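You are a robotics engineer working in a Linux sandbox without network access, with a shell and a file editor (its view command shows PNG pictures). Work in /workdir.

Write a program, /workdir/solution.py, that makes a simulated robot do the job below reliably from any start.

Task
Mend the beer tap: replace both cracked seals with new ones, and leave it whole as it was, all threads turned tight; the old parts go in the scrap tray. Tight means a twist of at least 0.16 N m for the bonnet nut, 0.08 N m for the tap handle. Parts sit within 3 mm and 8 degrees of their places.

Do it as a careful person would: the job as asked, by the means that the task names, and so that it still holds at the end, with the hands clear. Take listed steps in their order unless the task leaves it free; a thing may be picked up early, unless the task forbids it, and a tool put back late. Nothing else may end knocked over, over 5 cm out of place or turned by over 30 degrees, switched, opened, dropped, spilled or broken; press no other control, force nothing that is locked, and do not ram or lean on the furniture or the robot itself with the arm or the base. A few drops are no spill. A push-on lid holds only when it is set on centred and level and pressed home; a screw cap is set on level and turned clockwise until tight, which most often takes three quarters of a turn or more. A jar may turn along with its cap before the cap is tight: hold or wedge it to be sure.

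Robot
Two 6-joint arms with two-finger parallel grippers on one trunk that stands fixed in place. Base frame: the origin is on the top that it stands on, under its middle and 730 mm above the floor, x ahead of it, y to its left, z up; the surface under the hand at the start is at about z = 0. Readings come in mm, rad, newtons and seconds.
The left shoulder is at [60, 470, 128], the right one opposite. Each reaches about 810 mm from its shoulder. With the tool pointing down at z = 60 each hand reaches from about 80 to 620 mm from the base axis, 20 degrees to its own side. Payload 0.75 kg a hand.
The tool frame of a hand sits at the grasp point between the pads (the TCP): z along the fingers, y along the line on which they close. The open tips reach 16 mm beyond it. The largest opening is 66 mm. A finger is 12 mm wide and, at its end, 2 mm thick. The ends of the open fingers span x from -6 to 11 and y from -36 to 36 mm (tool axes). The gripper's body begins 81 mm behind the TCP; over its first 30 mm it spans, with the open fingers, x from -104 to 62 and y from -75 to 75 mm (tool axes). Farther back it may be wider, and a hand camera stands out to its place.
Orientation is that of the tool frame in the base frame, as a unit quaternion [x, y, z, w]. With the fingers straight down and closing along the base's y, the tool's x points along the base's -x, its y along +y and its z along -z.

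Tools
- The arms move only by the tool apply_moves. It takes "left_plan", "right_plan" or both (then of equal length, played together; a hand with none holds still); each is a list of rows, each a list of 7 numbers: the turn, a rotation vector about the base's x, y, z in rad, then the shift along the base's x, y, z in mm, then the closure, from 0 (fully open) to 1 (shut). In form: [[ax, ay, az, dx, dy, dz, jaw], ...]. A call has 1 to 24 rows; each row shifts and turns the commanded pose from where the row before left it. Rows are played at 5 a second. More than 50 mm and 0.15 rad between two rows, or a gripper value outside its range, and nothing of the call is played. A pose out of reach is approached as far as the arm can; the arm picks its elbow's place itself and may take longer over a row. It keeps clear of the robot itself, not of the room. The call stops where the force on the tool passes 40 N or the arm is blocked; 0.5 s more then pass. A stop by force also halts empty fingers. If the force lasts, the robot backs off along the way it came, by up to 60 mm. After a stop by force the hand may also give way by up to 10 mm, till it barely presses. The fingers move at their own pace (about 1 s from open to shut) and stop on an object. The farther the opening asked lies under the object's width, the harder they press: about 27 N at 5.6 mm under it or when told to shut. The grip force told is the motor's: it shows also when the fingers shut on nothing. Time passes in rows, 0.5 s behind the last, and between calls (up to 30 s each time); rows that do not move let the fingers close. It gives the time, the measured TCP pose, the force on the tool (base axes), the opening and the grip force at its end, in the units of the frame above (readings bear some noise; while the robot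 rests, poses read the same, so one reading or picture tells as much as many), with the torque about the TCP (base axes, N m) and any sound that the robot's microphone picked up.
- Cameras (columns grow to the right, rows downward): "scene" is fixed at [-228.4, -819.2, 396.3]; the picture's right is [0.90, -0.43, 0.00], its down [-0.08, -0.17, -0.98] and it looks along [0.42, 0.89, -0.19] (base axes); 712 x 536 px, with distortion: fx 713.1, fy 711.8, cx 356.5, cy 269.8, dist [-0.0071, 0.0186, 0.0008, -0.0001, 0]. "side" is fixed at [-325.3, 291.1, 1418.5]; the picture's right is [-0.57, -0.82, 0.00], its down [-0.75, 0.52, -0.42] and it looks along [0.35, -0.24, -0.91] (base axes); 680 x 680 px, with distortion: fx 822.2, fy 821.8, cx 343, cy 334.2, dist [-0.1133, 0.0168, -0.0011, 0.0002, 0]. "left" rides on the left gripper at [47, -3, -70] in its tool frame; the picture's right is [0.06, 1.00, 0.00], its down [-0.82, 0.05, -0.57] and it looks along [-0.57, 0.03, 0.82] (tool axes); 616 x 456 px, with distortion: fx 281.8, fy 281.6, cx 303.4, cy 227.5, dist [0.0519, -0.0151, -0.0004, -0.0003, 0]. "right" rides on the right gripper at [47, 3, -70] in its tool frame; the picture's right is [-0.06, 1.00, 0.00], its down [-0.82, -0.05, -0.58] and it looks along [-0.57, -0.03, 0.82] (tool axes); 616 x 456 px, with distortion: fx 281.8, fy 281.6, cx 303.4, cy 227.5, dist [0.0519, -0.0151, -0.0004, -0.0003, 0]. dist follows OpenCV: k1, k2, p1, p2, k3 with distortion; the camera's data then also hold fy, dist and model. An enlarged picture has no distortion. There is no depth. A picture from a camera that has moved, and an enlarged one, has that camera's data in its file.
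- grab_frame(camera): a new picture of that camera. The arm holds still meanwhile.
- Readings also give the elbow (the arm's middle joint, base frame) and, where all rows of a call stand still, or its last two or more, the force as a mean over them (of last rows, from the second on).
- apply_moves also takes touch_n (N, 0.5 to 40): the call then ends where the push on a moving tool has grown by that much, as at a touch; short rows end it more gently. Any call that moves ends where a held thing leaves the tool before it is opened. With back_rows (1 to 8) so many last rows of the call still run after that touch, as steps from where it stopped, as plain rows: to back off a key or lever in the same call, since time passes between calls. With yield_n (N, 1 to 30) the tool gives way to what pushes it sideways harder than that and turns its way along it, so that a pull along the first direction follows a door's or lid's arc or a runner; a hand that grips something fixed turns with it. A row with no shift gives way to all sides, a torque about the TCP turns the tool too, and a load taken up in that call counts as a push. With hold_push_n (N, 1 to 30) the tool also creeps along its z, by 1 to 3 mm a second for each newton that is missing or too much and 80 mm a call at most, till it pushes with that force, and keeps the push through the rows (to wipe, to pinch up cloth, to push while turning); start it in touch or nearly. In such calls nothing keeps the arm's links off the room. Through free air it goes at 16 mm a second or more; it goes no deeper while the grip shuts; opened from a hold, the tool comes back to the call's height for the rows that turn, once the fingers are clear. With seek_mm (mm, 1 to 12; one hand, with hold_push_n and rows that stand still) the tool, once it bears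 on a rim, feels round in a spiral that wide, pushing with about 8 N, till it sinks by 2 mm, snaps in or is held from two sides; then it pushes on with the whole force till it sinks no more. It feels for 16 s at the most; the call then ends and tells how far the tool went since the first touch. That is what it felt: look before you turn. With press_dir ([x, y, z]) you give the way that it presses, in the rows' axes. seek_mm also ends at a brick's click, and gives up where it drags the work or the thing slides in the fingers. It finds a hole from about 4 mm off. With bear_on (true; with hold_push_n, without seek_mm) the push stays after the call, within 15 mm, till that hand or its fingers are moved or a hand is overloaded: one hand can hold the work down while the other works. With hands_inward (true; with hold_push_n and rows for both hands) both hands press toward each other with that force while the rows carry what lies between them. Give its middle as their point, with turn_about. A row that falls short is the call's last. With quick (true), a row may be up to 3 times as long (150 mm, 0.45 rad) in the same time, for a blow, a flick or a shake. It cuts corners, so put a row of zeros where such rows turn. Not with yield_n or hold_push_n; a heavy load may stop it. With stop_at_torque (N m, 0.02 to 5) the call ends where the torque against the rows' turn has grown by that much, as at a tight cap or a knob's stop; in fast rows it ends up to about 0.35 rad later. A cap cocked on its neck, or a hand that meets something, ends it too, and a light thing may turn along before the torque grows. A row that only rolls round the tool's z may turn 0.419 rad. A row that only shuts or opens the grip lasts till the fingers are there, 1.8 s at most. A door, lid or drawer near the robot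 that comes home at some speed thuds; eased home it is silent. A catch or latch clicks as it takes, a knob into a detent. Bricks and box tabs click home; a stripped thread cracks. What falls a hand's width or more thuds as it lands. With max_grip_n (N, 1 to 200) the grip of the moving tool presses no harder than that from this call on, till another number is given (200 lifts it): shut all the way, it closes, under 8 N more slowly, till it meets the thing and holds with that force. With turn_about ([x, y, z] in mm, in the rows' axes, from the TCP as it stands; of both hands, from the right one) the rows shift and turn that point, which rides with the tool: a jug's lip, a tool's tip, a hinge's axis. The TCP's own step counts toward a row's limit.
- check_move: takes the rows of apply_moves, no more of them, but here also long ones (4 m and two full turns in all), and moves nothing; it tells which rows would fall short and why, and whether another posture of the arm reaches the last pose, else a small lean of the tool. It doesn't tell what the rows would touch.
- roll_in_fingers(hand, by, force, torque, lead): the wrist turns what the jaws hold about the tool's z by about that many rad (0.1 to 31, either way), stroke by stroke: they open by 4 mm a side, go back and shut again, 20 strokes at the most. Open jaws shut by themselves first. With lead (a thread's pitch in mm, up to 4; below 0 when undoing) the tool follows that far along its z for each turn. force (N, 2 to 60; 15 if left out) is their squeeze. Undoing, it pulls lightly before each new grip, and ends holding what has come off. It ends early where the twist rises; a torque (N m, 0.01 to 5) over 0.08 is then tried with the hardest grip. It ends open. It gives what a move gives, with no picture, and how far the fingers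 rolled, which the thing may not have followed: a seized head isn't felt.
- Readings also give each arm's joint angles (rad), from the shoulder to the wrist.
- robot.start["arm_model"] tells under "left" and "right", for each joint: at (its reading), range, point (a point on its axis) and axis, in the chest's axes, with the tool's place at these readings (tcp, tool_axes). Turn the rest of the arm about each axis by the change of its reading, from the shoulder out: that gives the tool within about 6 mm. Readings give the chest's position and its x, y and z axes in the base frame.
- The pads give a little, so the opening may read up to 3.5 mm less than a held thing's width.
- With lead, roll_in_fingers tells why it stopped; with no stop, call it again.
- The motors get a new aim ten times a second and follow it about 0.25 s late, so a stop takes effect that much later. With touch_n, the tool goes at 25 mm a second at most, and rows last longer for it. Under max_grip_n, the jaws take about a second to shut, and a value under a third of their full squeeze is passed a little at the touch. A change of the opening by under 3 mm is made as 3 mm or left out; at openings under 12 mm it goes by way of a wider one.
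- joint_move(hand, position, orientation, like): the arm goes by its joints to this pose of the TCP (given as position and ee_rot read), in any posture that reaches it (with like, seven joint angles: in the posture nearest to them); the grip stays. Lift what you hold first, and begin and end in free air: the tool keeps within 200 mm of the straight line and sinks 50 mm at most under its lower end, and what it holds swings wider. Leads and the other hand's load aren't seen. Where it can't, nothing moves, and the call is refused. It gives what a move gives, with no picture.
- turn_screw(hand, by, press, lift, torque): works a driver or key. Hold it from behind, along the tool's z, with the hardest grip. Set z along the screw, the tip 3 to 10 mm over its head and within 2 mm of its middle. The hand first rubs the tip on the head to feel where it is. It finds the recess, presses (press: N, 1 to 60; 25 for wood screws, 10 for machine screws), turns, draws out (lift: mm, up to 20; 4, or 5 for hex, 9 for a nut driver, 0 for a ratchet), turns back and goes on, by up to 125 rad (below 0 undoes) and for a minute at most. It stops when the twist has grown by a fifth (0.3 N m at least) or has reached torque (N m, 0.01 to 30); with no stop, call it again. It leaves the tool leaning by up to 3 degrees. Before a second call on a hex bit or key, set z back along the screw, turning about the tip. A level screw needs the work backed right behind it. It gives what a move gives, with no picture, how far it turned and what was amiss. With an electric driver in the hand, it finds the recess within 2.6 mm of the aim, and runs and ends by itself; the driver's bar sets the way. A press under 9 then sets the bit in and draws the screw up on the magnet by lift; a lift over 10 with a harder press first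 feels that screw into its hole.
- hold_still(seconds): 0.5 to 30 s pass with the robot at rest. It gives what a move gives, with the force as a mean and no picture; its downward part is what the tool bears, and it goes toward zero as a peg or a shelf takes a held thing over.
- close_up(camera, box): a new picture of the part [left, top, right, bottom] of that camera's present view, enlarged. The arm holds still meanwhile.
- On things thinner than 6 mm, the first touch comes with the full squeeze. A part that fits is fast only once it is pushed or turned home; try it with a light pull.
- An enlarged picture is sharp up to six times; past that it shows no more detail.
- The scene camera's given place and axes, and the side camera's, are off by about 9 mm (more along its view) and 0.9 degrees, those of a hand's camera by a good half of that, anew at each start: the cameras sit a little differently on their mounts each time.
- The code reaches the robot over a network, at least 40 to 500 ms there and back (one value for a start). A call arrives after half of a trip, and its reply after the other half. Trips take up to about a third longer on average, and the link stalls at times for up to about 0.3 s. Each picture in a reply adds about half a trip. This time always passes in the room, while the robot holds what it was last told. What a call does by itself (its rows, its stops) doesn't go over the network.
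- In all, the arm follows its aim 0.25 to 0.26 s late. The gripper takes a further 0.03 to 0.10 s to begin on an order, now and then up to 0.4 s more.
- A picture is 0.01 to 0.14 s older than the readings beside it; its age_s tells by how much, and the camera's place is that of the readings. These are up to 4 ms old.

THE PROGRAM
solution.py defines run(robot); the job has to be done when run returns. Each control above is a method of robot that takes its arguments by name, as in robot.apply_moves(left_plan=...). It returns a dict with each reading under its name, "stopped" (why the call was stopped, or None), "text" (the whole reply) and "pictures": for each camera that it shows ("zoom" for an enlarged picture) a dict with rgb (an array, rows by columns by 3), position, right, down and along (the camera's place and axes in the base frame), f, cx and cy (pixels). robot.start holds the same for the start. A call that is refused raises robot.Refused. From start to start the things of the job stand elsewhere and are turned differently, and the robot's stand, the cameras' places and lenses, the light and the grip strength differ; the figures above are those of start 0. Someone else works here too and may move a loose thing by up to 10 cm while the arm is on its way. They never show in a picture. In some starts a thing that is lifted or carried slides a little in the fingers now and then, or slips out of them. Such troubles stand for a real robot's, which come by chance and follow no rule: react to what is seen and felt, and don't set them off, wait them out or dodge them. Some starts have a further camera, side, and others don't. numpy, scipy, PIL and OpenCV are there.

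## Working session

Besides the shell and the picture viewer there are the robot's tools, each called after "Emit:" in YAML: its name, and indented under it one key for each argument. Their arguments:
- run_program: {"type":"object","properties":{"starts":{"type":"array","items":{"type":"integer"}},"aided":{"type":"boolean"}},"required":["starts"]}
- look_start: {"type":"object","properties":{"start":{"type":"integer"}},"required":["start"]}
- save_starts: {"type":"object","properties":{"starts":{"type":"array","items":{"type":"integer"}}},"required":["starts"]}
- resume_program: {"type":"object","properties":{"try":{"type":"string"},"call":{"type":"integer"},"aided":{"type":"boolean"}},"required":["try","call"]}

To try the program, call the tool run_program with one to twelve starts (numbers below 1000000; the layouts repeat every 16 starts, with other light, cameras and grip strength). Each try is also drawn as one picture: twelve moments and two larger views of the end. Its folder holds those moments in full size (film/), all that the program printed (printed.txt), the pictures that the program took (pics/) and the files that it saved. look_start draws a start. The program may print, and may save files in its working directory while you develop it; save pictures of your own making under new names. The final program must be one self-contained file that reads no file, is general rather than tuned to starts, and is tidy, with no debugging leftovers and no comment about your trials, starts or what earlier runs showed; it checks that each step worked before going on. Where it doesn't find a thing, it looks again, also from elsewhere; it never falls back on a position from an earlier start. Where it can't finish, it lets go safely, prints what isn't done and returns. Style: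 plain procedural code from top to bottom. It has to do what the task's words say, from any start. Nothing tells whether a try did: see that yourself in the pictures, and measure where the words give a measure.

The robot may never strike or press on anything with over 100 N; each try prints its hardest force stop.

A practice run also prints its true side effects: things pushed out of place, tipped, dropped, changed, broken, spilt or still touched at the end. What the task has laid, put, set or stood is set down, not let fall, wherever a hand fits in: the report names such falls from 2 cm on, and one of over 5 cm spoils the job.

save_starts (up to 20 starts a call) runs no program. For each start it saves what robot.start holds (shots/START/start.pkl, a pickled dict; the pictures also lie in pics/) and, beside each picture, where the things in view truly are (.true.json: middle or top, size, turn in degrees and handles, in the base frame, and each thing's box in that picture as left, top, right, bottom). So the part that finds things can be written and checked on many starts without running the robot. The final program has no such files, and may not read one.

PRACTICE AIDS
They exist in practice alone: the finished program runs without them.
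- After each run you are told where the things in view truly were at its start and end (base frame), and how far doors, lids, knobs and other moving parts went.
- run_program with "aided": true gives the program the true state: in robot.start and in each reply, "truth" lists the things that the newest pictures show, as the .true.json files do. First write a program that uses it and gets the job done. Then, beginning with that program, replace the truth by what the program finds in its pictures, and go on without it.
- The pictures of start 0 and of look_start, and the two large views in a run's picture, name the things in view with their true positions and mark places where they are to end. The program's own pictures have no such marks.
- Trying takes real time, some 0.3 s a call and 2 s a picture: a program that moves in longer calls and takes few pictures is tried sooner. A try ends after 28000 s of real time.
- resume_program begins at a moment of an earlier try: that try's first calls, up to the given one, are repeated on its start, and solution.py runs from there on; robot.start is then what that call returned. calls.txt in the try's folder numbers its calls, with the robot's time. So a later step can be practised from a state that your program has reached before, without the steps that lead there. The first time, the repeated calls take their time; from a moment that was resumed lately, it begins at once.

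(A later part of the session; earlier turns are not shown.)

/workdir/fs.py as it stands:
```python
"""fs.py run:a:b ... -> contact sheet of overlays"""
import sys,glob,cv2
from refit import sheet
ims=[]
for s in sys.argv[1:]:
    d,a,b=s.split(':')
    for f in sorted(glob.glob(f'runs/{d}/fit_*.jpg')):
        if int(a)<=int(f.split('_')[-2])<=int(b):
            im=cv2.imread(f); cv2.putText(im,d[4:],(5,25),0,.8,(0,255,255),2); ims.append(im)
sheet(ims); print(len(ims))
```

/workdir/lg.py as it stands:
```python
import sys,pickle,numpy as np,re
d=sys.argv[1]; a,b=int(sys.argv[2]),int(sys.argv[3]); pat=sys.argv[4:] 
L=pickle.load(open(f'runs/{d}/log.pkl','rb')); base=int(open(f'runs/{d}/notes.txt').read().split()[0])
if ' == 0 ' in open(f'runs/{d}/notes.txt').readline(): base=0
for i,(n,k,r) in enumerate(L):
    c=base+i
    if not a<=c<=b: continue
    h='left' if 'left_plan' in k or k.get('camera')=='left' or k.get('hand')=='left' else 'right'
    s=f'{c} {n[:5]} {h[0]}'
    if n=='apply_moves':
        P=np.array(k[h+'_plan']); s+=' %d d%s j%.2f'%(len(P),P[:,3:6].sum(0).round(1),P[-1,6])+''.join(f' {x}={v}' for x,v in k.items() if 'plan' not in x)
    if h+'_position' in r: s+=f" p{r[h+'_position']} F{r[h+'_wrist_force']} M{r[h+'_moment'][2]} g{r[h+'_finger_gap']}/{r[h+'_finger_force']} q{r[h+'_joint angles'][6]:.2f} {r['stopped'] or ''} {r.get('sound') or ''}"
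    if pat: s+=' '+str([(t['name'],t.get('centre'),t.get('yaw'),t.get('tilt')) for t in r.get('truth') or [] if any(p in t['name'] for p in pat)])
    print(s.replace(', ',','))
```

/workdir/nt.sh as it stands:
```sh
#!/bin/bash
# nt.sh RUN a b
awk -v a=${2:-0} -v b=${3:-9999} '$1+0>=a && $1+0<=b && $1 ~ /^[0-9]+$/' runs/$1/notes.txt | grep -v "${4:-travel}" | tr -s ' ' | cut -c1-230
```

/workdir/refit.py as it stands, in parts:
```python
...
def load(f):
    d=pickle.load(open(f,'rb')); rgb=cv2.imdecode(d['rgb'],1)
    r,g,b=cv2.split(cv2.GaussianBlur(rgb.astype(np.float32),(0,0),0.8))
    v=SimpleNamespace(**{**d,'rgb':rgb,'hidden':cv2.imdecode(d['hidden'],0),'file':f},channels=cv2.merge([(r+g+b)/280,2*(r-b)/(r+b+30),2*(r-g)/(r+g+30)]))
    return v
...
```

Emit:
run_program:
  starts: [19,34,35,38,40,42,43,45]
  aided: true

```text
start 19: the program ran to its end; ended at 938 s after 527 calls; force stops 0; side effects: none; picture: runs/067_start19/film.png
truly, at the start (base frame, mm): new seal middle [317.0, 185.0, 5.0], turned 43.0 degrees; tap lever middle [175.0, 0.0, 109.0], turned -90.0 degrees; new seal middle [81.0, 6.0, 5.0], turned -64.0 degrees; bonnet nut middle [175.0, 0.0, 103.0], turned -90.0 degrees; tap handle middle [175.0, 0.0, 175.0], turned -90.0 degrees; tap scrap top [175.0, -274.0, 4.0], turned -107.0 degrees; leaflet middle [469.0, 99.0, 133.0], turned -90.0 degrees; spares block middle [215.0, 199.0, 8.0], turned -106.0 degrees; scrap tray middle [175.0, -274.0, 13.0], turned -107.0 degrees
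truly, at the end (base frame, mm): new seal middle [175.0, 0.0, 93.0], turned -23.0 degrees; tap lever middle [175.0, 0.0, 110.0], turned -92.0 degrees; new seal middle [82.0, 9.0, 5.0], turned -59.0 degrees; bonnet nut middle [265.0, -122.0, 20.0], turned -146.0 degrees; tap handle middle [178.0, -122.0, 35.0], turned -173.0 degrees; cracked seal middle [171.0, -302.0, 9.0], turned -74.0 degrees; cracked seal middle [184.0, -258.0, 9.0], turned -72.0 degrees; tap scrap top [175.0, -274.0, 4.0], turned -107.0 degrees; scrap tray middle [175.0, -274.0, 13.0], turned -107.0 degrees; spares block middle [215.0, 199.0, 8.0], turned -106.0 degrees; leaflet middle [469.0, 99.0, 133.0], turned -90.0 degrees
527 ['419 == 9 fit the upper new seal'] Trouble('the left arm was stopped on its way: out of reach') 
422  left arm was stopped on its way: out of reach | 487  left hand doesn't get where it is sent | 497  left arm was stopped on its way: out of reach | 507  left arm was stopped on its way: out of reach | 517  left arm was stopped on its way: out of reach | 527  left arm was stopped on its way: out of reach

start 34: the program ran to its end; ended at 1035 s after 605 calls; force stops 0; side effects: none; picture: runs/067_start34/film.png
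truly, at the start (base frame, mm): new seal middle [190.0, -140.0, 5.0], turned 76.0 degrees; tap lever middle [175.0, -50.0, 109.0], turned -90.0 degrees; new seal middle [192.0, 269.0, 5.0], turned -61.0 degrees; bonnet nut middle [175.0, -50.0, 103.0], turned -90.0 degrees; tap handle middle [175.0, -50.0, 175.0], turned -90.0 degrees; tap scrap top [149.0, -290.0, 4.0], turned -84.0 degrees; leaflet middle [439.0, -93.0, 133.0], turned -94.0 degrees; scrap tray middle [149.0, -290.0, 13.0], turned -84.0 degrees
truly, at the end (base frame, mm): new seal middle [176.0, -50.0, 93.0], turned 12.0 degrees; tap lever middle [176.0, -50.0, 109.0], turned -92.0 degrees; new seal middle [175.0, -50.0, 113.0], turned 5.0 degrees; bonnet nut middle [175.0, -50.0, 103.0], turned 88.0 degrees; tap handle middle [176.0, -50.0, 175.0], turned 69.0 degrees; cracked seal middle [166.0, -311.0, 9.0], turned -56.0 degrees; cracked seal middle [149.0, -267.0, 9.0], turned -134.0 degrees; tap scrap top [149.0, -290.0, 4.0], turned -84.0 degrees; scrap tray middle [149.0, -290.0, 13.0], turned -84.0 degrees; spares block middle [193.0, 100.0, 8.0], turned -55.0 degrees; leaflet middle [439.0, -93.0, 133.0], turned -94.0 degrees
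done 605

start 35: the program ran to its end; ended at 1067 s after 697 calls; force stops 0; side effects: none; picture: runs/067_start35/film.png
truly, at the start (base frame, mm): new seal middle [317.0, 185.0, 5.0], turned 43.0 degrees; tap lever middle [175.0, 0.0, 109.0], turned -90.0 degrees; new seal middle [81.0, 6.0, 5.0], turned -64.0 degrees; bonnet nut middle [175.0, 0.0, 103.0], turned -90.0 degrees; tap handle middle [175.0, 0.0, 175.0], turned -90.0 degrees; tap scrap top [175.0, -274.0, 4.0], turned -107.0 degrees; leaflet middle [469.0, 99.0, 133.0], turned -90.0 degrees; spares block middle [215.0, 199.0, 8.0], turned -106.0 degrees; scrap tray middle [175.0, -274.0, 13.0], turned -107.0 degrees
truly, at the end (base frame, mm): new seal middle [176.0, -1.0, 93.0], turned 129.0 degrees; tap lever middle [174.0, -1.0, 109.0], turned -89.0 degrees; new seal middle [175.0, -1.0, 113.0], turned -16.0 degrees; bonnet nut middle [175.0, 0.0, 103.0], turned 103.0 degrees; tap handle middle [174.0, -1.0, 175.0], turned 63.0 degrees; cracked seal middle [171.0, -301.0, 9.0], turned -63.0 degrees; cracked seal middle [184.0, -258.0, 9.0], turned -91.0 degrees; tap scrap top [175.0, -274.0, 4.0], turned -107.0 degrees; scrap tray middle [175.0, -274.0, 13.0], turned -107.0 degrees; spares block middle [215.0, 199.0, 8.0], turned -106.0 degrees; leaflet middle [469.0, 99.0, 133.0], turned -90.0 degrees
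done 697

start 38: the program ran to its end; ended at 1024 s after 666 calls; force stops 0; side effects: none; picture: runs/067_start38/film.png
truly, at the start (base frame, mm): new seal middle [304.0, 284.0, 5.0], turned -72.0 degrees; tap lever middle [275.0, -50.0, 109.0], turned -90.0 degrees; new seal middle [174.0, 6.0, 5.0], turned -10.0 degrees; bonnet nut middle [275.0, -50.0, 103.0], turned -90.0 degrees; tap handle middle [275.0, -50.0, 175.0], turned -90.0 degrees; tap scrap top [292.0, -284.0, 4.0], turned -63.0 degrees; spares block middle [190.0, 137.0, 8.0], turned -55.0 degrees; scrap tray middle [292.0, -284.0, 13.0], turned -63.0 degrees; leaflet middle [535.0, -81.0, 133.0], turned -76.0 degrees
truly, at the end (base frame, mm): new seal middle [275.0, -50.0, 113.0], turned 11.0 degrees; tap lever middle [274.0, -51.0, 109.0], turned -92.0 degrees; new seal middle [274.0, -51.0, 93.0], turned -10.0 degrees; bonnet nut middle [275.0, -50.0, 103.0], turned 110.0 degrees; tap handle middle [274.0, -51.0, 175.0], turned 65.0 degrees; cracked seal middle [302.0, -304.0, 9.0], turned -142.0 degrees; cracked seal middle [278.0, -260.0, 9.0], turned -115.0 degrees; tap scrap top [292.0, -284.0, 4.0], turned -63.0 degrees; scrap tray middle [292.0, -284.0, 13.0], turned -63.0 degrees; spares block middle [190.0, 137.0, 8.0], turned -55.0 degrees; leaflet middle [535.0, -81.0, 133.0], turned -76.0 degrees
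done 666

start 40: the program ran to its end; ended at 782 s after 511 calls; force stops 0; side effects: none; picture: runs/067_start40/film.png
truly, at the start (base frame, mm): new seal middle [192.0, 105.0, 5.0], turned 74.0 degrees; tap lever middle [125.0, 0.0, 109.0], turned -90.0 degrees; new seal middle [110.0, 286.0, 11.0], turned -175.0 degrees; bonnet nut middle [125.0, 0.0, 103.0], turned -90.0 degrees; tap handle middle [125.0, 0.0, 175.0], turned -90.0 degrees; tap scrap top [284.0, -213.0, 4.0], turned -95.0 degrees; leaflet middle [351.0, 96.0, 133.0], turned -97.0 degrees; spares block middle [89.0, 218.0, 8.0], turned -84.0 degrees; scrap tray middle [284.0, -213.0, 13.0], turned -95.0 degrees
truly, at the end (base frame, mm): new seal middle [126.0, 0.0, 93.0], turned 158.0 degrees; tap lever middle [125.0, 1.0, 110.0], turned -86.0 degrees; new seal middle [37.0, 340.0, 12.0], turned -145.0 degrees; bonnet nut middle [121.0, -207.0, 20.0], turned -133.0 degrees; tap handle middle [131.0, -116.0, 35.0], turned -161.0 degrees; cracked seal middle [279.0, -237.0, 9.0], turned -35.0 degrees; cracked seal middle [283.0, -189.0, 9.0], turned -126.0 degrees; tap scrap top [284.0, -213.0, 4.0], turned -95.0 degrees; spares block middle [89.0, 218.0, 8.0], turned -84.0 degrees; scrap tray middle [284.0, -213.0, 13.0], turned -95.0 degrees; leaflet middle [351.0, 96.0, 133.0], turned -97.0 degrees
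511 ['434 == 9 fit the upper new seal'] Trouble("the left hand can't get at the upper new seal") 
443  upper new seal isn't where it was | 482  left hand can't get at the upper new seal | 490  left hand can't get at the upper new seal | 497  left hand can't get at the upper new seal | 504  left hand can't get at the upper new seal | 511  left hand can't get at the upper new seal

start 42: the program ran to its end; ended at 1166 s after 722 calls; force stops 0; side effects: none; picture: runs/067_start42/film.png
truly, at the start (base frame, mm): new seal middle [354.0, 111.0, 11.0], turned 109.0 degrees; tap lever middle [275.0, 50.0, 109.0], turned -90.0 degrees; new seal middle [145.0, 49.0, 5.0], turned -161.0 degrees; bonnet nut middle [275.0, 50.0, 103.0], turned -90.0 degrees; tap handle middle [275.0, 50.0, 175.0], turned -90.0 degrees; tap scrap top [275.0, -164.0, 4.0], turned -58.0 degrees; spares block middle [238.0, 242.0, 8.0], turned -58.0 degrees; leaflet middle [542.0, 112.0, 133.0], turned -93.0 degrees; narrow segment middle [313.0, -743.0, 13.0], turned -98.0 degrees; narrow segment middle [208.0, -747.0, 13.0], turned -79.0 degrees; scrap tray middle [275.0, -164.0, 13.0], turned -58.0 degrees
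truly, at the end (base frame, mm): new seal middle [275.0, 51.0, 113.0], turned 60.0 degrees; tap lever middle [275.0, 51.0, 109.0], turned -91.0 degrees; new seal middle [275.0, 50.0, 93.0], turned 110.0 degrees; bonnet nut middle [275.0, 50.0, 103.0], turned 119.0 degrees; tap handle middle [275.0, 52.0, 175.0], turned 65.0 degrees; cracked seal middle [292.0, -186.0, 9.0], turned -57.0 degrees; cracked seal middle [264.0, -144.0, 9.0], turned 157.0 degrees; tap scrap top [276.0, -164.0, 4.0], turned -58.0 degrees; spares block middle [238.0, 242.0, 8.0], turned -58.0 degrees; scrap tray middle [276.0, -164.0, 13.0], turned -58.0 degrees; leaflet middle [542.0, 112.0, 133.0], turned -93.0 degrees; narrow segment middle [208.0, -747.0, 13.0], turned -79.0 degrees; narrow segment middle [313.0, -743.0, 13.0], turned -98.0 degrees
done 722
202  upper cracked seal isn't where it was | 482  upper new seal isn't in the fingers

start 43: the program ran to its end; ended at 1373 s after 695 calls; force stops 0; side effects: none; picture: runs/067_start43/film.png
truly, at the start (base frame, mm): new seal middle [213.0, 148.0, 5.0], turned 74.0 degrees; tap lever middle [175.0, 50.0, 109.0], turned -90.0 degrees; new seal middle [285.0, 82.0, 5.0], turned -149.0 degrees; bonnet nut middle [175.0, 50.0, 103.0], turned -90.0 degrees; tap handle middle [175.0, 50.0, 175.0], turned -90.0 degrees; tap scrap top [136.0, -222.0, 4.0], turned -96.0 degrees; leaflet middle [418.0, 44.0, 133.0], turned -90.0 degrees; spares block middle [108.0, 143.0, 8.0], turned -126.0 degrees; scrap tray middle [136.0, -222.0, 13.0], turned -96.0 degrees
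truly, at the end (base frame, mm): new seal middle [175.0, 50.0, 113.0], turned 34.0 degrees; tap lever middle [175.0, 51.0, 109.0], turned -90.0 degrees; new seal middle [175.0, 50.0, 93.0], turned -67.0 degrees; bonnet nut middle [175.0, 50.0, 103.0], turned 103.0 degrees; tap handle middle [174.0, 51.0, 175.0], turned 81.0 degrees; cracked seal middle [134.0, -245.0, 9.0], turned 19.0 degrees; cracked seal middle [138.0, -195.0, 9.0], turned -148.0 degrees; tap scrap top [136.0, -222.0, 4.0], turned -96.0 degrees; scrap tray middle [136.0, -222.0, 13.0], turned -96.0 degrees; spares block middle [108.0, 143.0, 8.0], turned -126.0 degrees; leaflet middle [418.0, 44.0, 133.0], turned -90.0 degrees; narrow segment middle [213.0, -743.0, 13.0], turned -98.0 degrees; narrow segment middle [108.0, -747.0, 13.0], turned -79.0 degrees
done 695
329  lower cracked seal isn't in the fingers

start 45: the program ran to its end; ended at 1064 s after 671 calls; force stops 0; side effects: none; picture: runs/067_start45/film.png
truly, at the start (base frame, mm): new seal middle [186.0, 164.0, 5.0], turned -20.0 degrees; tap lever middle [275.0, 50.0, 109.0], turned -90.0 degrees; new seal middle [345.0, 120.0, 9.0], turned -162.0 degrees; bonnet nut middle [275.0, 50.0, 103.0], turned -90.0 degrees; tap handle middle [275.0, 50.0, 175.0], turned -90.0 degrees; tap scrap top [302.0, -168.0, 4.0], turned -119.0 degrees; spares block middle [333.0, 279.0, 8.0], turned -77.0 degrees; leaflet middle [543.0, 39.0, 133.0], turned -80.0 degrees; narrow segment middle [313.0, -743.0, 13.0], turned -98.0 degrees; narrow segment middle [208.0, -747.0, 13.0], turned -79.0 degrees; scrap tray middle [302.0, -168.0, 13.0], turned -119.0 degrees
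truly, at the end (base frame, mm): new seal middle [275.0, 50.0, 93.0], turned -23.0 degrees; tap lever middle [275.0, 51.0, 109.0], turned -90.0 degrees; new seal middle [274.0, 51.0, 113.0], turned 121.0 degrees; bonnet nut middle [275.0, 50.0, 103.0], turned 111.0 degrees; tap handle middle [275.0, 51.0, 175.0], turned 71.0 degrees; cracked seal middle [287.0, -189.0, 9.0], turned 4.0 degrees; cracked seal middle [309.0, -146.0, 9.0], turned -179.0 degrees; tap scrap top [302.0, -168.0, 4.0], turned -119.0 degrees; spares block middle [333.0, 279.0, 8.0], turned -77.0 degrees; scrap tray middle [302.0, -168.0, 13.0], turned -119.0 degrees; narrow segment middle [313.0, -743.0, 13.0], turned -98.0 degrees
done 671
214  upper cracked seal isn't where it was
```

```bash
cd /workdir; ./nt.sh 067_start19 419 500 xxx | cut -c1-210 | head -50; echo;  ./nt.sh 067_start40 434 492 "tap " | grep -v "335.0\]" | cut -c1-170; python lg.py 067_start40 436 443 "new seal" | cut -c1-250
```

```text
419 part lever 0.85 [0.1 0.6 -1.7] [0.0 0.0 -0.0]
419 TRUTH [(w seal,175,0,93,-23,0),( lever,175,0,110,-92,0),(w seal,81,6,5,-64,0),(et nut,265,-122,20,-146,0),(handle,178,-122,35,-173,0)]
419 == 9 fit the upper new seal
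419 ready? left inf
419 HOOK left
420 grip 6.87 [-0.0 -0.0 0.0 -180.0]
420 travel left [80.0 53.2 58.2] via [185.3 58.2] merit -28.55
422 STOP left ["left hand out of reach, approached as far as the arm canrow 10 (row 10: the arm would meet the robot's body; short by 2.0 mm and 0.052 rad)"]
422 TROUBLE the left arm was stopped on its way: out of reach
424 FIND upper new seal
425 travel left [81.9 39.8 60.9] via [111.1 70.9 60.9] merit -26.04
429 tap left 0.55 135 [1.7 3.3 -0.6] [0.2 -0.2 -0.3]
429 tap left 0.60 148 [3.8 2.9 1.8] [0.1 1.7 0.0]
431 loose upper new seal 0.82 [88.4 18.7 -0.5] 1 8
431 ready? left inf
431 HOOK left
432 grip 10.41 [0.0 -8.0 0.0 0.0]
432 travel left [89.2 52.7 58.5] via [67.1 58.5] merit 0.00
435 tap left 0.61 145 [0.1 -0.7 -0.9] [-0.1 0.1 -0.4]
437 loose upper new seal 0.82 [88.9 18.8 0.1] 1 8
442 settled 2 [2.2 0.5 -0.3] lag [8.0 1.2 -9.7] [-2.3 0.3 1.7] elbow 1.51 [-0.4 -0.0 0.9]
444 part upper new seal 0.68 [0.2 -0.4 0.4] [0.2 0.3 -0.0]
456 settled 11 [2.7 -0.1 0.9] lag [8.0 0.6 -10.3] [-2.4 0.3 1.7] elbow 1.51 [-0.0 0.1 1.0]
456 down 10 [-2.7 0.1 9.1] 0.00
457 down 7 [-2.9 -0.4 6.9] -0.30
458 down 4 [-2.7 1.0 3.1] -0.30
459 down 2.50 [-2.6 0.5 2.0] 0.70
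460 down 1.00 [-2.7 0.4 1.6] 2.20
461 down -0.50 [-2.5 -0.1 0.6] 3.10
467 tap left 0.63 137 [-0.1 0.0 0.5] [-0.1 -0.0 0.1]
469 loose upper new seal 0.83 [89.7 21.4 0.3] 2 08733354433377000023000005
469 ready? left inf
469 HOOK left
470 grip 10.83 [-20.8 12.0 0.0 60.0]
470 travel left [64.7 46.0 55.7] via [160.7 160.7 160.7] merit -0.58
473 loose upper new seal 0.77 [85.1 18.3 -2.3] 4 77334656634433000000000000
475 STOP left ["left hand out of reach, approached as far as the arm canrow 1 (row 1: the arm would meet the robot's body; short by 6.0 mm and 0.0 rad)"]
476 STOP left ["left hand out of reach, approached as far as the arm canrow 1 (row 1: the arm would meet the robot's body; short by 5.0 mm and 0.017 rad)"]
477 STOP left ["left hand out of reach, approached as far as the arm canrow 1 (row 1: the arm would meet the robot's body; short by 6.0 mm and 0.017 rad)"]
478 STOP left ["left hand out of reach, approached as far as the arm canrow 1 (row 1: the arm would meet the robot's body; short by 6.0 mm and 0.017 rad)"]
479 STOP left ["left hand out of reach, approached as far as the arm canrow 1 (row 1: the arm would meet the robot's body; short by 7.0 mm and 0.017 rad)"]
480 STOP left ["left hand out of reach, approached as far as the arm canrow 1 (row 1: the arm would meet the robot's body; short by 8.0 mm and 0.017 rad)"]
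481 STOP left ["left hand out of reach, approached as far as the arm canrow 1 (row 1: the arm would meet the robot's body; short by 7.0 mm and 0.035 rad)"]
482 STOP left ["left hand out of reach, approached as far as the arm canrow 1 (row 1: the arm would meet the robot's body; short by 7.0 mm and 0.035 rad)"]
483 STOP left ["left hand out of reach, approached as far as the arm canrow 1 (row 1: the arm would meet the robot's body; short by 6.0 mm and 0.035 rad)"]
484 STOP left ["left hand out of reach, approached as far as the arm canrow 1 (row 1: the arm would meet the robot's body; short by 6.0 mm and 0.035 rad)"]
485 STOP left ["left hand out of reach, approached as far as the arm canrow 1 (row 1: the arm would meet the robot's body; short by 6.0 mm and 0.035 rad)"]
486 STOP left ["left hand out of reach, approached as far as the arm canrow 1 (row 1: the arm would meet the robot's body; short by 6.0 mm and 0.035 rad)"]
487 STOP left ["left hand out of reach, approached as far as the arm canrow 1 (row 1: the arm would meet the robot's body; short by 5.0 mm and 0.035 rad)"]
487 settled 11 [-2.7 -3.3 -26.4] lag [-8.0 -8.0 -14.0] [3.4 -2.9 1.7] elbow 1.78 [1.6 -0.5 1.2]

434 part lever 0.85 [0.1 0.3 -1.7] [-1.3 -0.1 0.0]
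434 TRUTH [(w seal,126,0,93,158,0),( lever,125,1,110,-86,2),(w seal,110,286,11,-175,36),(et nut,121,-207,20,-133,0),(handle,131,-116,35,-161,0)]
434 == 9 fit the upper new seal
434 ready? left 13.80
434 TAKE left upper new seal
435 grip 13.50 [-7.1 -9.9 0.0 -112.5]
435 travel left [93.4 279.3 60.3] via [189.1 60.3] merit 0.00
438 loose upper new seal 0.84 [103.6 279.9 3.2] 37 8
438 grip 13.15 [-5.1 -2.2 0.0 -100.1]
438 travel left [102.9 281.0 60.7] via [71.5 60.7] merit 0.00
443 loose upper new seal 0.00 [103.6 279.9 6.9] 37 0
443 TROUBLE the upper new seal isn't where it was
445 FIND upper new seal
446 travel left [104.0 283.0 64.5] via [125.7 64.5] merit 0.00
449 loose upper new seal 0.00 [104.0 283.0 -0.0] 0 0
461 travel left [230.0 360.0 200.0] via [348.4 200.0] merit 0.00
474 spot [26.8 339.5 8.0]
475 travel right [230.0 -360.0 200.0] via [334.3 200.0] merit 0.00
476 travel left [49.3 300.5 114.5] via [203.1 159.5] merit 0.00
481 loose upper new seal 0.94 [17.7 336.7 16.0] 93 00000000000000000090000090
481 ready? left inf
481 TAKE left upper new seal
482 TROUBLE the left hand can't get at the upper new seal
484 FIND upper new seal
485 travel left [20.9 332.5 114.5] via [183.7 129.5] merit -0.84
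489 loose upper new seal 0.98 [22.4 332.9 12.4] 91 00000022000020040090040090
489 ready? left inf
489 TAKE left upper new seal
490 TROUBLE the left hand can't get at the upper new seal
492 FIND upper new seal
436 apply l 13 d[ -30.1  282.1 -136. ] j0.24 p[90.5,281.4,75.4] F[1.3,-7.8,1.9] M0.1 g50.4/0.1 q-0.36   [('new seal',[126.0,0.0,93.0],158.0,0),('new seal',[110.0,286.0,11.0],-175.0,36)]
437 hold_ r p[235.3,-363.3,198.7] F[0.0,0.0,0.3] M-0.05 g37.0/0.2 q0.52   [('new seal',[126.0,0.0,93.0],158.0,0),('new seal',[110.0,286.0,11.0],-175.0,36)]
438 close l [('new seal',[126.0,0.0,93.0],158.0,0),('new seal',[110.0,286.0,11.0],-175.0,36)]
439 apply l 8 d[ 9.5  1.8 -3.4] j0.24 p[95.8,285.8,70.3] F[-2.0,5.1,-3.3] M-0.04 g50.4/0.1 q-0.49   [('new seal',[126.0,0.0,93.0],158.0,0),('new seal',[37.0,340.0,12.0],-145.0,90)]
440 hold_ r p[235.3,-363.3,198.7] F[-0.3,0.5,-0.3] M-0.02 g37.0/0.0 q0.52   [('new seal',[126.0,0.0,93.0],158.0,0),('new seal',[37.0,340.0,12.0],-145.0,90)]
441 close l [('new seal',[126.0,0.0,93.0],158.0,0),('new seal',[37.0,340.0,12.0],-145.0,90)]
442 hold_ r p[235.2,-363.3,198.7] F[-0.2,0.2,-1.2] M-0.02 g37.0/0.1 q0.52   [('new seal',[126.0,0.0,93.0],158.0,0),('new seal',[37.0,340.0,12.0],-145.0,90)]
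443 close l [('new seal',[126.0,0.0,93.0],158.0,0),('new seal',[37.0,340.0,12.0],-145.0,90)]
```

View /workdir/runs/067_start40/film.png

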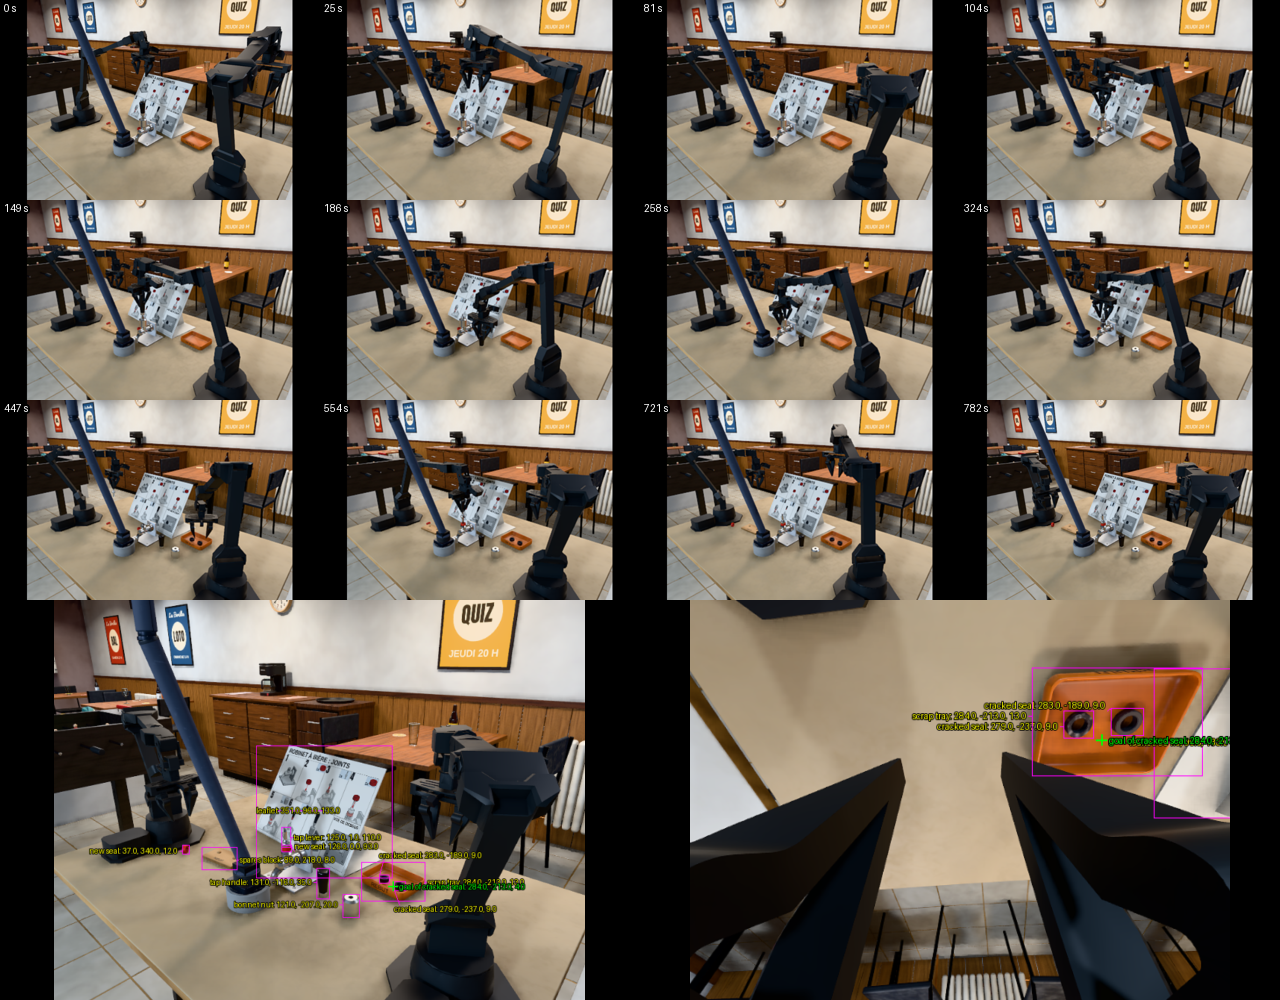

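```bash
cd /workdir; for r in 42:196:206 45:208:218 43:312:332 42:468:484; do IFS=: read s a b <<<$r; echo "-- $s"; ./nt.sh 067_start$s $a $b | cut -c1-150; done; python lg.py 067_start42 198 202 "cracked" | cut -c1-250;  python lg.py 067_start45 210 214 "cracked" | cut -c1-250; python fs.py 067_start40:476:490
```

```text
-- 42
196 tray [2.5 0.0 0.0]
196 ready? right 13.00
196 TAKE right upper cracked seal
197 grip 13.30 [16.0 0.2 -0.0 -89.5]
200 tap right 0.54 177 [0.9 -6.0 0.9] [-0.3 0.0 -1.2]
200 tap right 0.59 193 [1.0 -5.9 1.3] [-0.4 0.3 -1.9]
202 part upper cracked seal 0.00 [-0.3 2.5 0.2] [0.7 0.8 -0.0]
202 TROUBLE the upper cracked seal isn't where it was
204 FIND upper cracked seal
-- 45
208 tray [0.0 0.0 0.0]
208 ready? right 12.51
208 TAKE right upper cracked seal
209 grip 12.81 [16.0 -0.1 0.0 -90.5]
212 tap right 0.83 283 [1.1 -2.4 -0.7] [0.3 0.8 0.7]
214 part upper cracked seal 0.00 [1.0 2.2 -0.4] [0.0 -0.5 0.0]
214 TROUBLE the upper cracked seal isn't where it was
216 FIND upper cracked seal
-- 43
316 pinch 20.20 20.40 0.00
321 pinch 19.70 19.70 1.03
321 gap 19.70
324 in hand 0.41 7 [3.3 -0.0 25.8] [0.0 0.4 -0.0]
326 in hand 0.42 7 [3.3 -0.0 25.8] [0.0 0.4 -0.0]
329 TROUBLE the lower cracked seal isn't in the fingers
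331 FIND lower cracked seal
-- 42
469 pinch 20.90 19.80 3.23
474 pinch 21.40 21.40 1.57
474 gap 21.40
477 in hand 0.00 35 [5.0 0.0 21.0] [-0.0 7.8 0.0]
479 in hand 0.00 35 [5.0 0.0 21.0] [-0.0 7.8 0.0]
482 TROUBLE the upper new seal isn't in the fingers
484 FIND upper new seal
198 apply r 19 d[ -3.1 204.   18.3] j0.24 p[276.7,39.1,161.7] F[-6.2,-18.4,-6.5] M0.02 g50.0/0.1 q2.80   []
199 hold_ r p[276.7,39.2,161.8] F[-6.8,-16.9,-4.9] M0.01 g50.0/0.0 q2.80   []
200 close r [('cracked seal',[274.0,51.0,93.0],-90.0,3),('cracked seal',[274.0,51.0,113.0],-85.0,3)]
201 hold_ r p[276.7,39.4,161.8] F[-6.6,-15.3,-3.5] M0.0 g50.0/0.0 q2.80   [('cracked seal',[274.0,51.0,93.0],-90.0,3),('cracked seal',[274.0,51.0,113.0],-85.0,3)]
202 close r [('cracked seal',[274.0,51.0,93.0],-90.0,3),('cracked seal',[274.0,51.0,113.0],-85.0,3)]
210 apply r 19 d[-23.4 208.4  17.9] j0.24 p[275.0,36.4,164.4] F[-8.5,-16.9,-5.5] M-0.03 g49.9/0.2 q2.61   []
211 hold_ r p[275.0,36.5,164.5] F[-7.4,-15.5,-4.3] M-0.05 g49.9/0.1 q2.61   []
212 close r [('cracked seal',[274.0,51.0,93.0],-94.0,0),('cracked seal',[274.0,51.0,113.0],-90.0,0)]
213 hold_ r p[275.1,36.7,164.6] F[-7.1,-13.9,-3.9] M-0.05 g49.9/0.1 q2.61   [('cracked seal',[274.0,51.0,93.0],-94.0,0),('cracked seal',[274.0,51.0,113.0],-90.0,0)]
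214 close r [('cracked seal',[274.0,51.0,93.0],-94.0,0),('cracked seal',[274.0,51.0,113.0],-90.0,0)]
4
```

View /workdir/start0/pics/000_side.png

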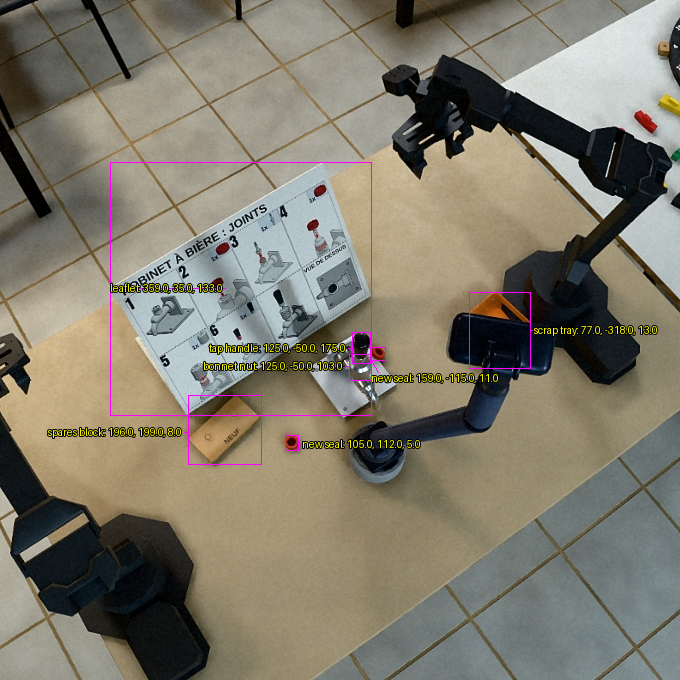

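```bash
cd /workdir; python fs.py 067_start42:200:202 067_start45:212:214 067_start43:285:326; ./nt.sh 067_start43 280 322 | cut -c1-150; python lg.py 067_start43 294 323 "cracked" | cut -c1-250 | awk 'NR%3==1'
```

```text
9
280 askew lower cracked seal [76.6 46.0 35.9 43.8 38.5 59.7 32.3 0.0 32.8] [0.1 1.0 -0.2] 0.18
285 settled 2 [-0.3 -0.3 -0.5] lag [-0.4 1.0 11.1] [2.0 -0.6 -0.0] elbow 0.72 [0.6 -0.0 -0.2]
287 tap right 0.81 259 [0.0 -0.2 0.1] [0.0 0.0 0.2]
289 part lower cracked seal 0.70 [-0.0 0.1 -0.1] [0.1 -0.0 -0.0]
291 settled 1 [0.4 -0.0 0.3] lag [-0.0 1.2 11.2] [2.2 -0.7 -0.1] elbow 0.78 [0.1 0.0 -0.1]
296 pinch 22.20 22.60 1.43
301 pinch 21.70 22.10 1.73
306 pinch 21.20 21.70 2.10
311 pinch 20.70 21.40 2.20
316 pinch 20.20 20.40 0.00
321 pinch 19.70 19.70 1.03
321 gap 19.70
294 apply r 1 d[0. 0. 0.] j0.66 p[174.6,50.0,110.0] F[5.4,21.1,0.9] M-0.02 g22.6/1.2 q1.33   [('cracked seal',[175.0,50.0,93.0],-90.0,0)]
297 apply r 2 d[0. 0. 0.] j0.50 max_grip_n=200 p[174.5,49.9,110.7] F[1.4,6.5,-2.6] M0.02 g32.5/0.0 q1.33   [('cracked seal',[175.0,50.0,93.0],-90.0,0)]
300 apply r 1 d[0. 0. 0.] j0.67 p[174.7,49.9,112.0] F[2.3,6.9,-0.1] M0.01 g22.1/1.6 q1.33   [('cracked seal',[175.0,50.0,94.0],-90.0,0)]
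303 apply r 2 d[0. 0. 0.] j0.68 max_grip_n=200 p[174.5,49.6,112.4] F[0.4,5.1,-0.6] M0.0 g21.7/1.9 q1.33   [('cracked seal',[175.0,50.0,93.0],-90.0,0)]
306 apply r 1 d[0. 0. 0.] j0.68 p[174.1,49.5,112.8] F[0.9,4.5,0.3] M-0.01 g21.7/1.9 q1.33   [('cracked seal',[175.0,50.0,94.0],-90.0,0)]
309 apply r 1 d[0. 0. 0.] j0.69 p[174.7,49.4,114.1] F[-1.3,-4.8,1.3] M-0.01 g21.4/2.5 q1.33   [('cracked seal',[175.0,50.0,94.0],-90.0,1)]
312 apply r 2 d[0. 0. 0.] j0.50 max_grip_n=200 p[174.4,49.5,114.6] F[-0.2,-2.2,-2.5] M0.02 g33.4/0.1 q1.33   [('cracked seal',[175.0,50.0,93.0],-90.0,0)]
315 apply r 1 d[0. 0. 0.] j0.69 p[174.4,49.4,115.6] F[0.1,-1.8,-2.1] M0.04 g20.4/0.0 q1.33   [('cracked seal',[175.0,50.0,93.0],-105.0,0)]
318 apply r 2 d[0. 0. 0.] j0.70 max_grip_n=200 p[175.4,49.2,115.3] F[1.2,1.0,-0.2] M0.0 g19.8/1.2 q1.33   [('cracked seal',[175.0,51.0,93.0],-108.0,1)]
321 apply r 1 d[0. 0. 0.] j0.70 p[175.4,49.1,115.5] F[0.5,0.7,-1.4] M0.01 g19.7/1.0 q1.33   [('cracked seal',[175.0,51.0,93.0],-110.0,2)]
```

View /workdir/tmp/m.png

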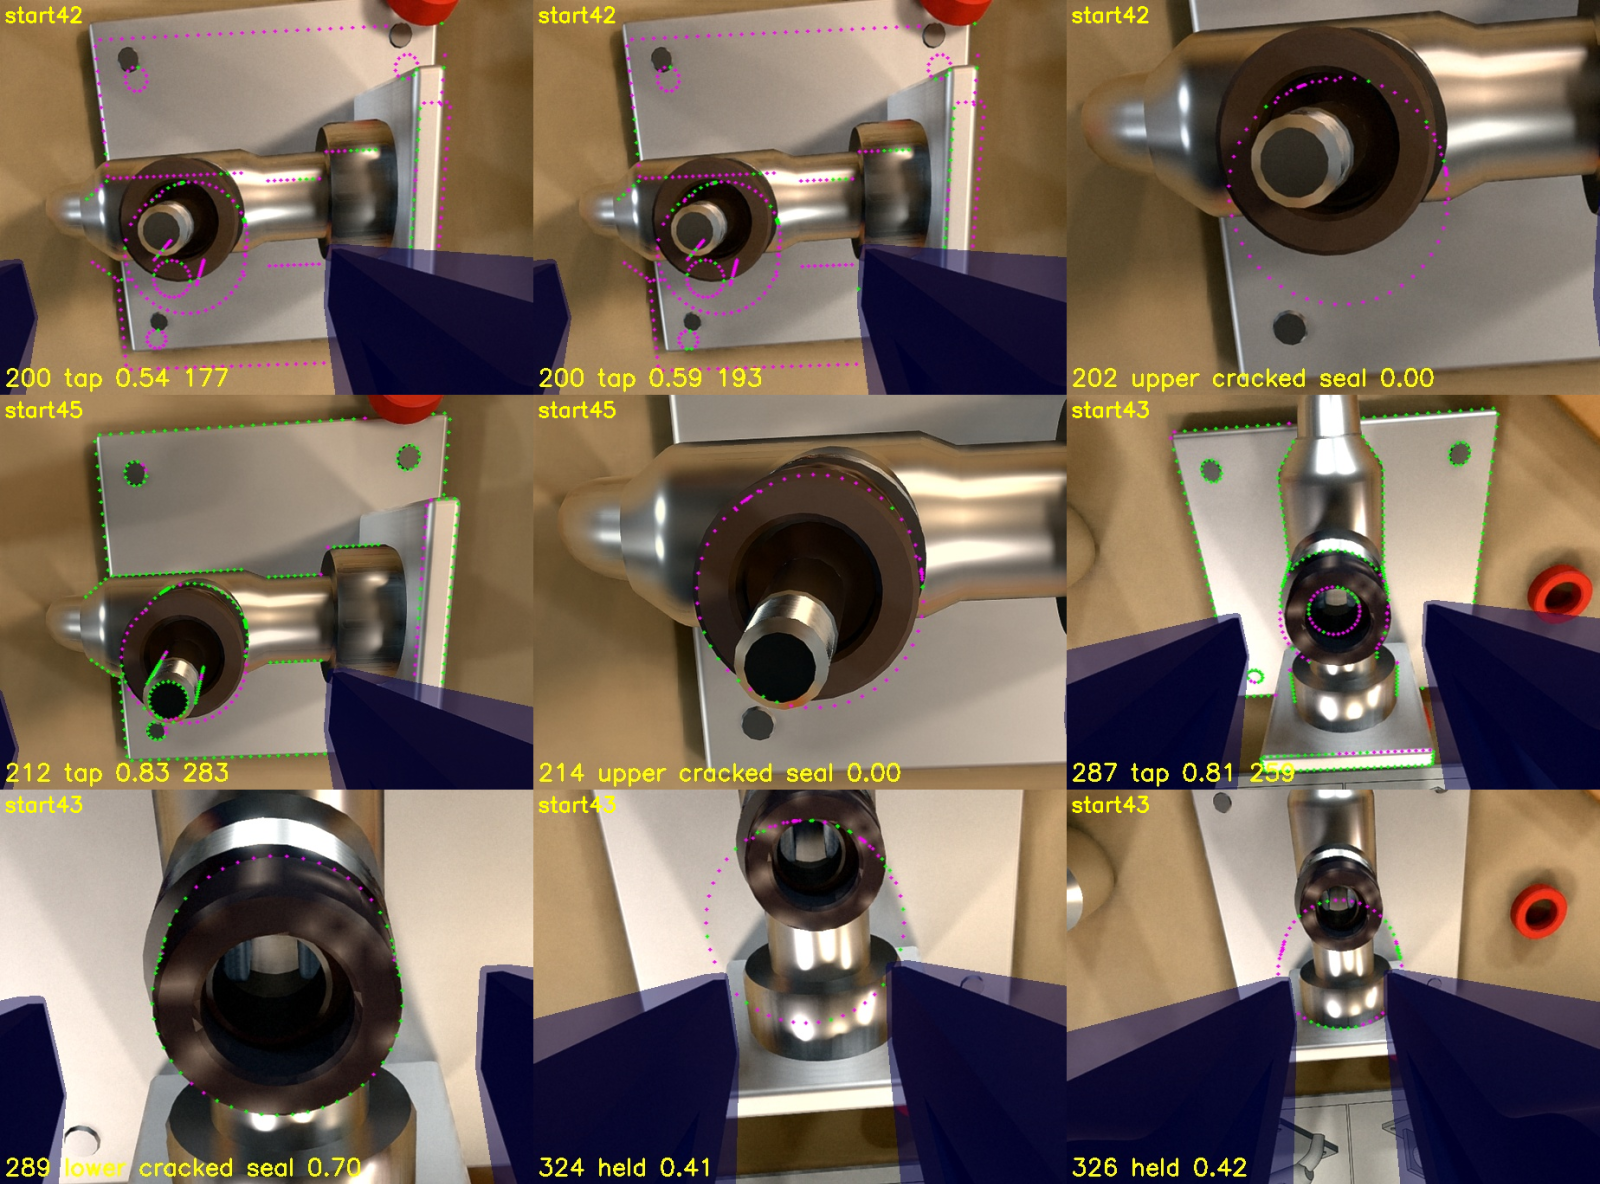

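```bash
cd /workdir; cat > tmp/p1.py <<'E'
import glob,re,pickle
for d in sorted(glob.glob('runs/06[567]_*')):
    L=pickle.load(open(d+'/log.pkl','rb')); out=[]; cur=None
    for l in open(d+'/notes.txt'):
        w=l.split()
        if len(w)>2 and w[1]=='TAKE': cur=[w[3][0]+w[4][0] if len(w)>4 else '',w[2]]; z0=None
        if len(w)>2 and w[1]=='pinch':
            c=int(w[0]); z=L[c][2][cur[1]+'_position'][2]
            if z0 is None: z0=L[c-5][2][cur[1]+'_position'][2]; out.append('|'+cur[0])
            out.append('%s/%.1f(%+.0f)'%(w[3][:-1],float(w[4]),z-z0))
    print(d[5:],' '.join(out))
E
./py tmp/p1.py
```

```text
065_start12 |uc 24.4/9.0(-1) |lc 21.9/1.9(+0) 22.0/2.1(+2) 21.7/2.3(+2) 21.4/2.2(+3) 22.7/10.7(+3) |ln 20.2/2.5(+0) |un 22.0/2.3(-0)
065_start14 |uc 24.4/9.6(-0) |lc 24.4/9.4(-1) |ln 21.1/3.4(-4) 20.6/3.6(-4) 22.8/1.2(-4) 22.3/1.8(-4) |un 22.1/2.5(-1)
065_start15 |uc 24.4/10.2(-2) |ln 20.7/3.0(-2) |lc 21.8/2.5(-2) 24.1/10.2(-3) |ln 21.8/2.3(-4) |un 21.8/1.7(-1)
065_start19 
065_start23 |uc 24.3/12.3(-0) |lc 24.3/13.1(-2) |ln 20.1/3.8(-3) 20.9/3.1(-2) |un 20.5/1.8(-1)
065_start4 |uc 24.0/13.8(-1) |lc 21.4/2.4(-2) 21.0/2.4(-2) 23.6/14.8(-3) |ln 21.4/1.4(-3) 20.2/2.4(-6) |un 19.8/3.8(-2) 21.2/2.0(-2)
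066_start16 |uc 24.1/9.6(-0) |lc 24.1/11.6(-1) |ln 21.8/1.7(-2) |un 21.1/2.6(-1) |un 21.8/1.9(-2)
066_start17 |uc 24.4/9.3(-1) |lc 21.8/2.2(-1) 21.9/1.0(-2) 21.1/1.3(-2) 20.6/1.9(-2) 20.4/1.8(-2) 20.6/2.9(-2) |ln 21.4/1.2(-1) 21.0/1.8(-1) |un 21.6/1.8(-1) |un 22.1/2.3(-2)
066_start19 |uc 24.1/12.6(-2) |ln 21.6/2.1(-1) |lc 24.4/11.3(-1) |ln 21.6/1.2(-1) 21.0/1.4(-2)
066_start21 |uc 24.3/12.2(+0) |lc 24.3/11.4(-1) |ln 21.6/1.3(+0) 21.3/1.5(+0) |un 21.6/1.3(-2) 21.0/1.4(-2)
066_start24 |uc 24.1/9.3(-2) |lc 23.8/5.0(-2) 22.1/0.5(-3) 22.9/5.8(-3) 22.8/9.2(-3) |ln 20.1/3.3(-1) 22.2/1.1(-1) 21.6/1.2(-2) 21.0/1.7(-2) |un 21.8/2.0(-2)
066_start25 |uc 24.4/9.7(-1) |lc 24.4/8.9(-1) |ln 21.1/2.8(-1) |ln 21.7/2.3(-2) |un 21.7/1.3(-2) 21.3/1.8(-2)
066_start26 |uc 24.1/14.4(-0) |lc 22.1/31.7(-0) 23.1/0.1(+1) 22.1/0.1(+2) 22.1/0.1(+4) 21.1/0.0(+5) 21.1/0.1(+5) |lc 20.5/2.2(-4) 22.8/6.8(-5) 22.8/10.4(-4) |ln 20.5/1.9(-2) |un 21.4/1.1(-1) 22.4/13.2(+0) 21.4/1.0(+1) 21.1/1.5(+1) |un 20.8/2.8(-1)
066_start27 |uc 24.1/12.1(+1) |lc 24.1/10.1(+1) |ln 21.8/1.4(+0) |un 20.7/3.3(-1) 22.4/1.9(-1)
067_start19 |uc 24.1/12.5(+0) |ln 21.8/1.9(-1) |lc 23.7/9.4(-2) |ln 21.0/2.3(-1)
067_start34 |uc 24.3/9.3(-2) |lc 24.3/8.1(-2) |ln 22.1/2.1(-1) |un 20.8/2.5(-1)
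067_start35 |uc 23.8/11.2(-2) |ln 21.8/2.3(-2) |lc 22.5/1.5(-0) 22.0/1.5(-1) 24.1/16.9(-1) 24.1/12.5(-1) |ln 22.0/2.5(-2) |un 21.4/1.7(-1)
067_start38 |uc 24.1/8.4(-2) |lc 22.8/1.2(-1) 23.0/4.1(-1) 21.5/1.3(-1) 21.3/1.6(-1) 22.6/10.5(-1) |ln 21.3/2.9(-0) |un 21.9/1.5(-1)
067_start40 |uc 24.2/11.2(-1) |lc 22.9/1.0(-2) 24.2/12.8(-2) |ln 20.7/2.7(-4)
067_start42 |uc 24.5/7.9(+1) |lc 24.5/8.2(-1) |ln 21.8/1.0(-2) 21.1/1.4(-3) |un 21.8/1.2(-1) 19.8/3.2(-0) 21.4/1.6(-0) |un 20.2/1.9(-1)
067_start43 |uc 24.1/9.6(+0) |lc 22.6/1.4(+0) 22.1/1.7(+2) 21.7/2.1(+3) 21.4/2.2(+4) 20.4/0.0(+6) 19.7/1.0(+6) |lc 23.0/3.1(-5) 22.9/5.2(-5) 22.9/6.3(-6) 22.7/11.4(-6) |ln 20.0/2.8(-3) |un 21.9/2.0(-1)
067_start45 |uc 24.4/10.2(-0) |lc 21.4/1.9(+0) 22.1/1.8(+0) 21.9/2.2(-0) 20.5/4.8(-0) 20.5/4.2(-0) 20.7/3.2(+1) |ln 20.7/1.9(-2) |un 20.7/2.9(-1)
```

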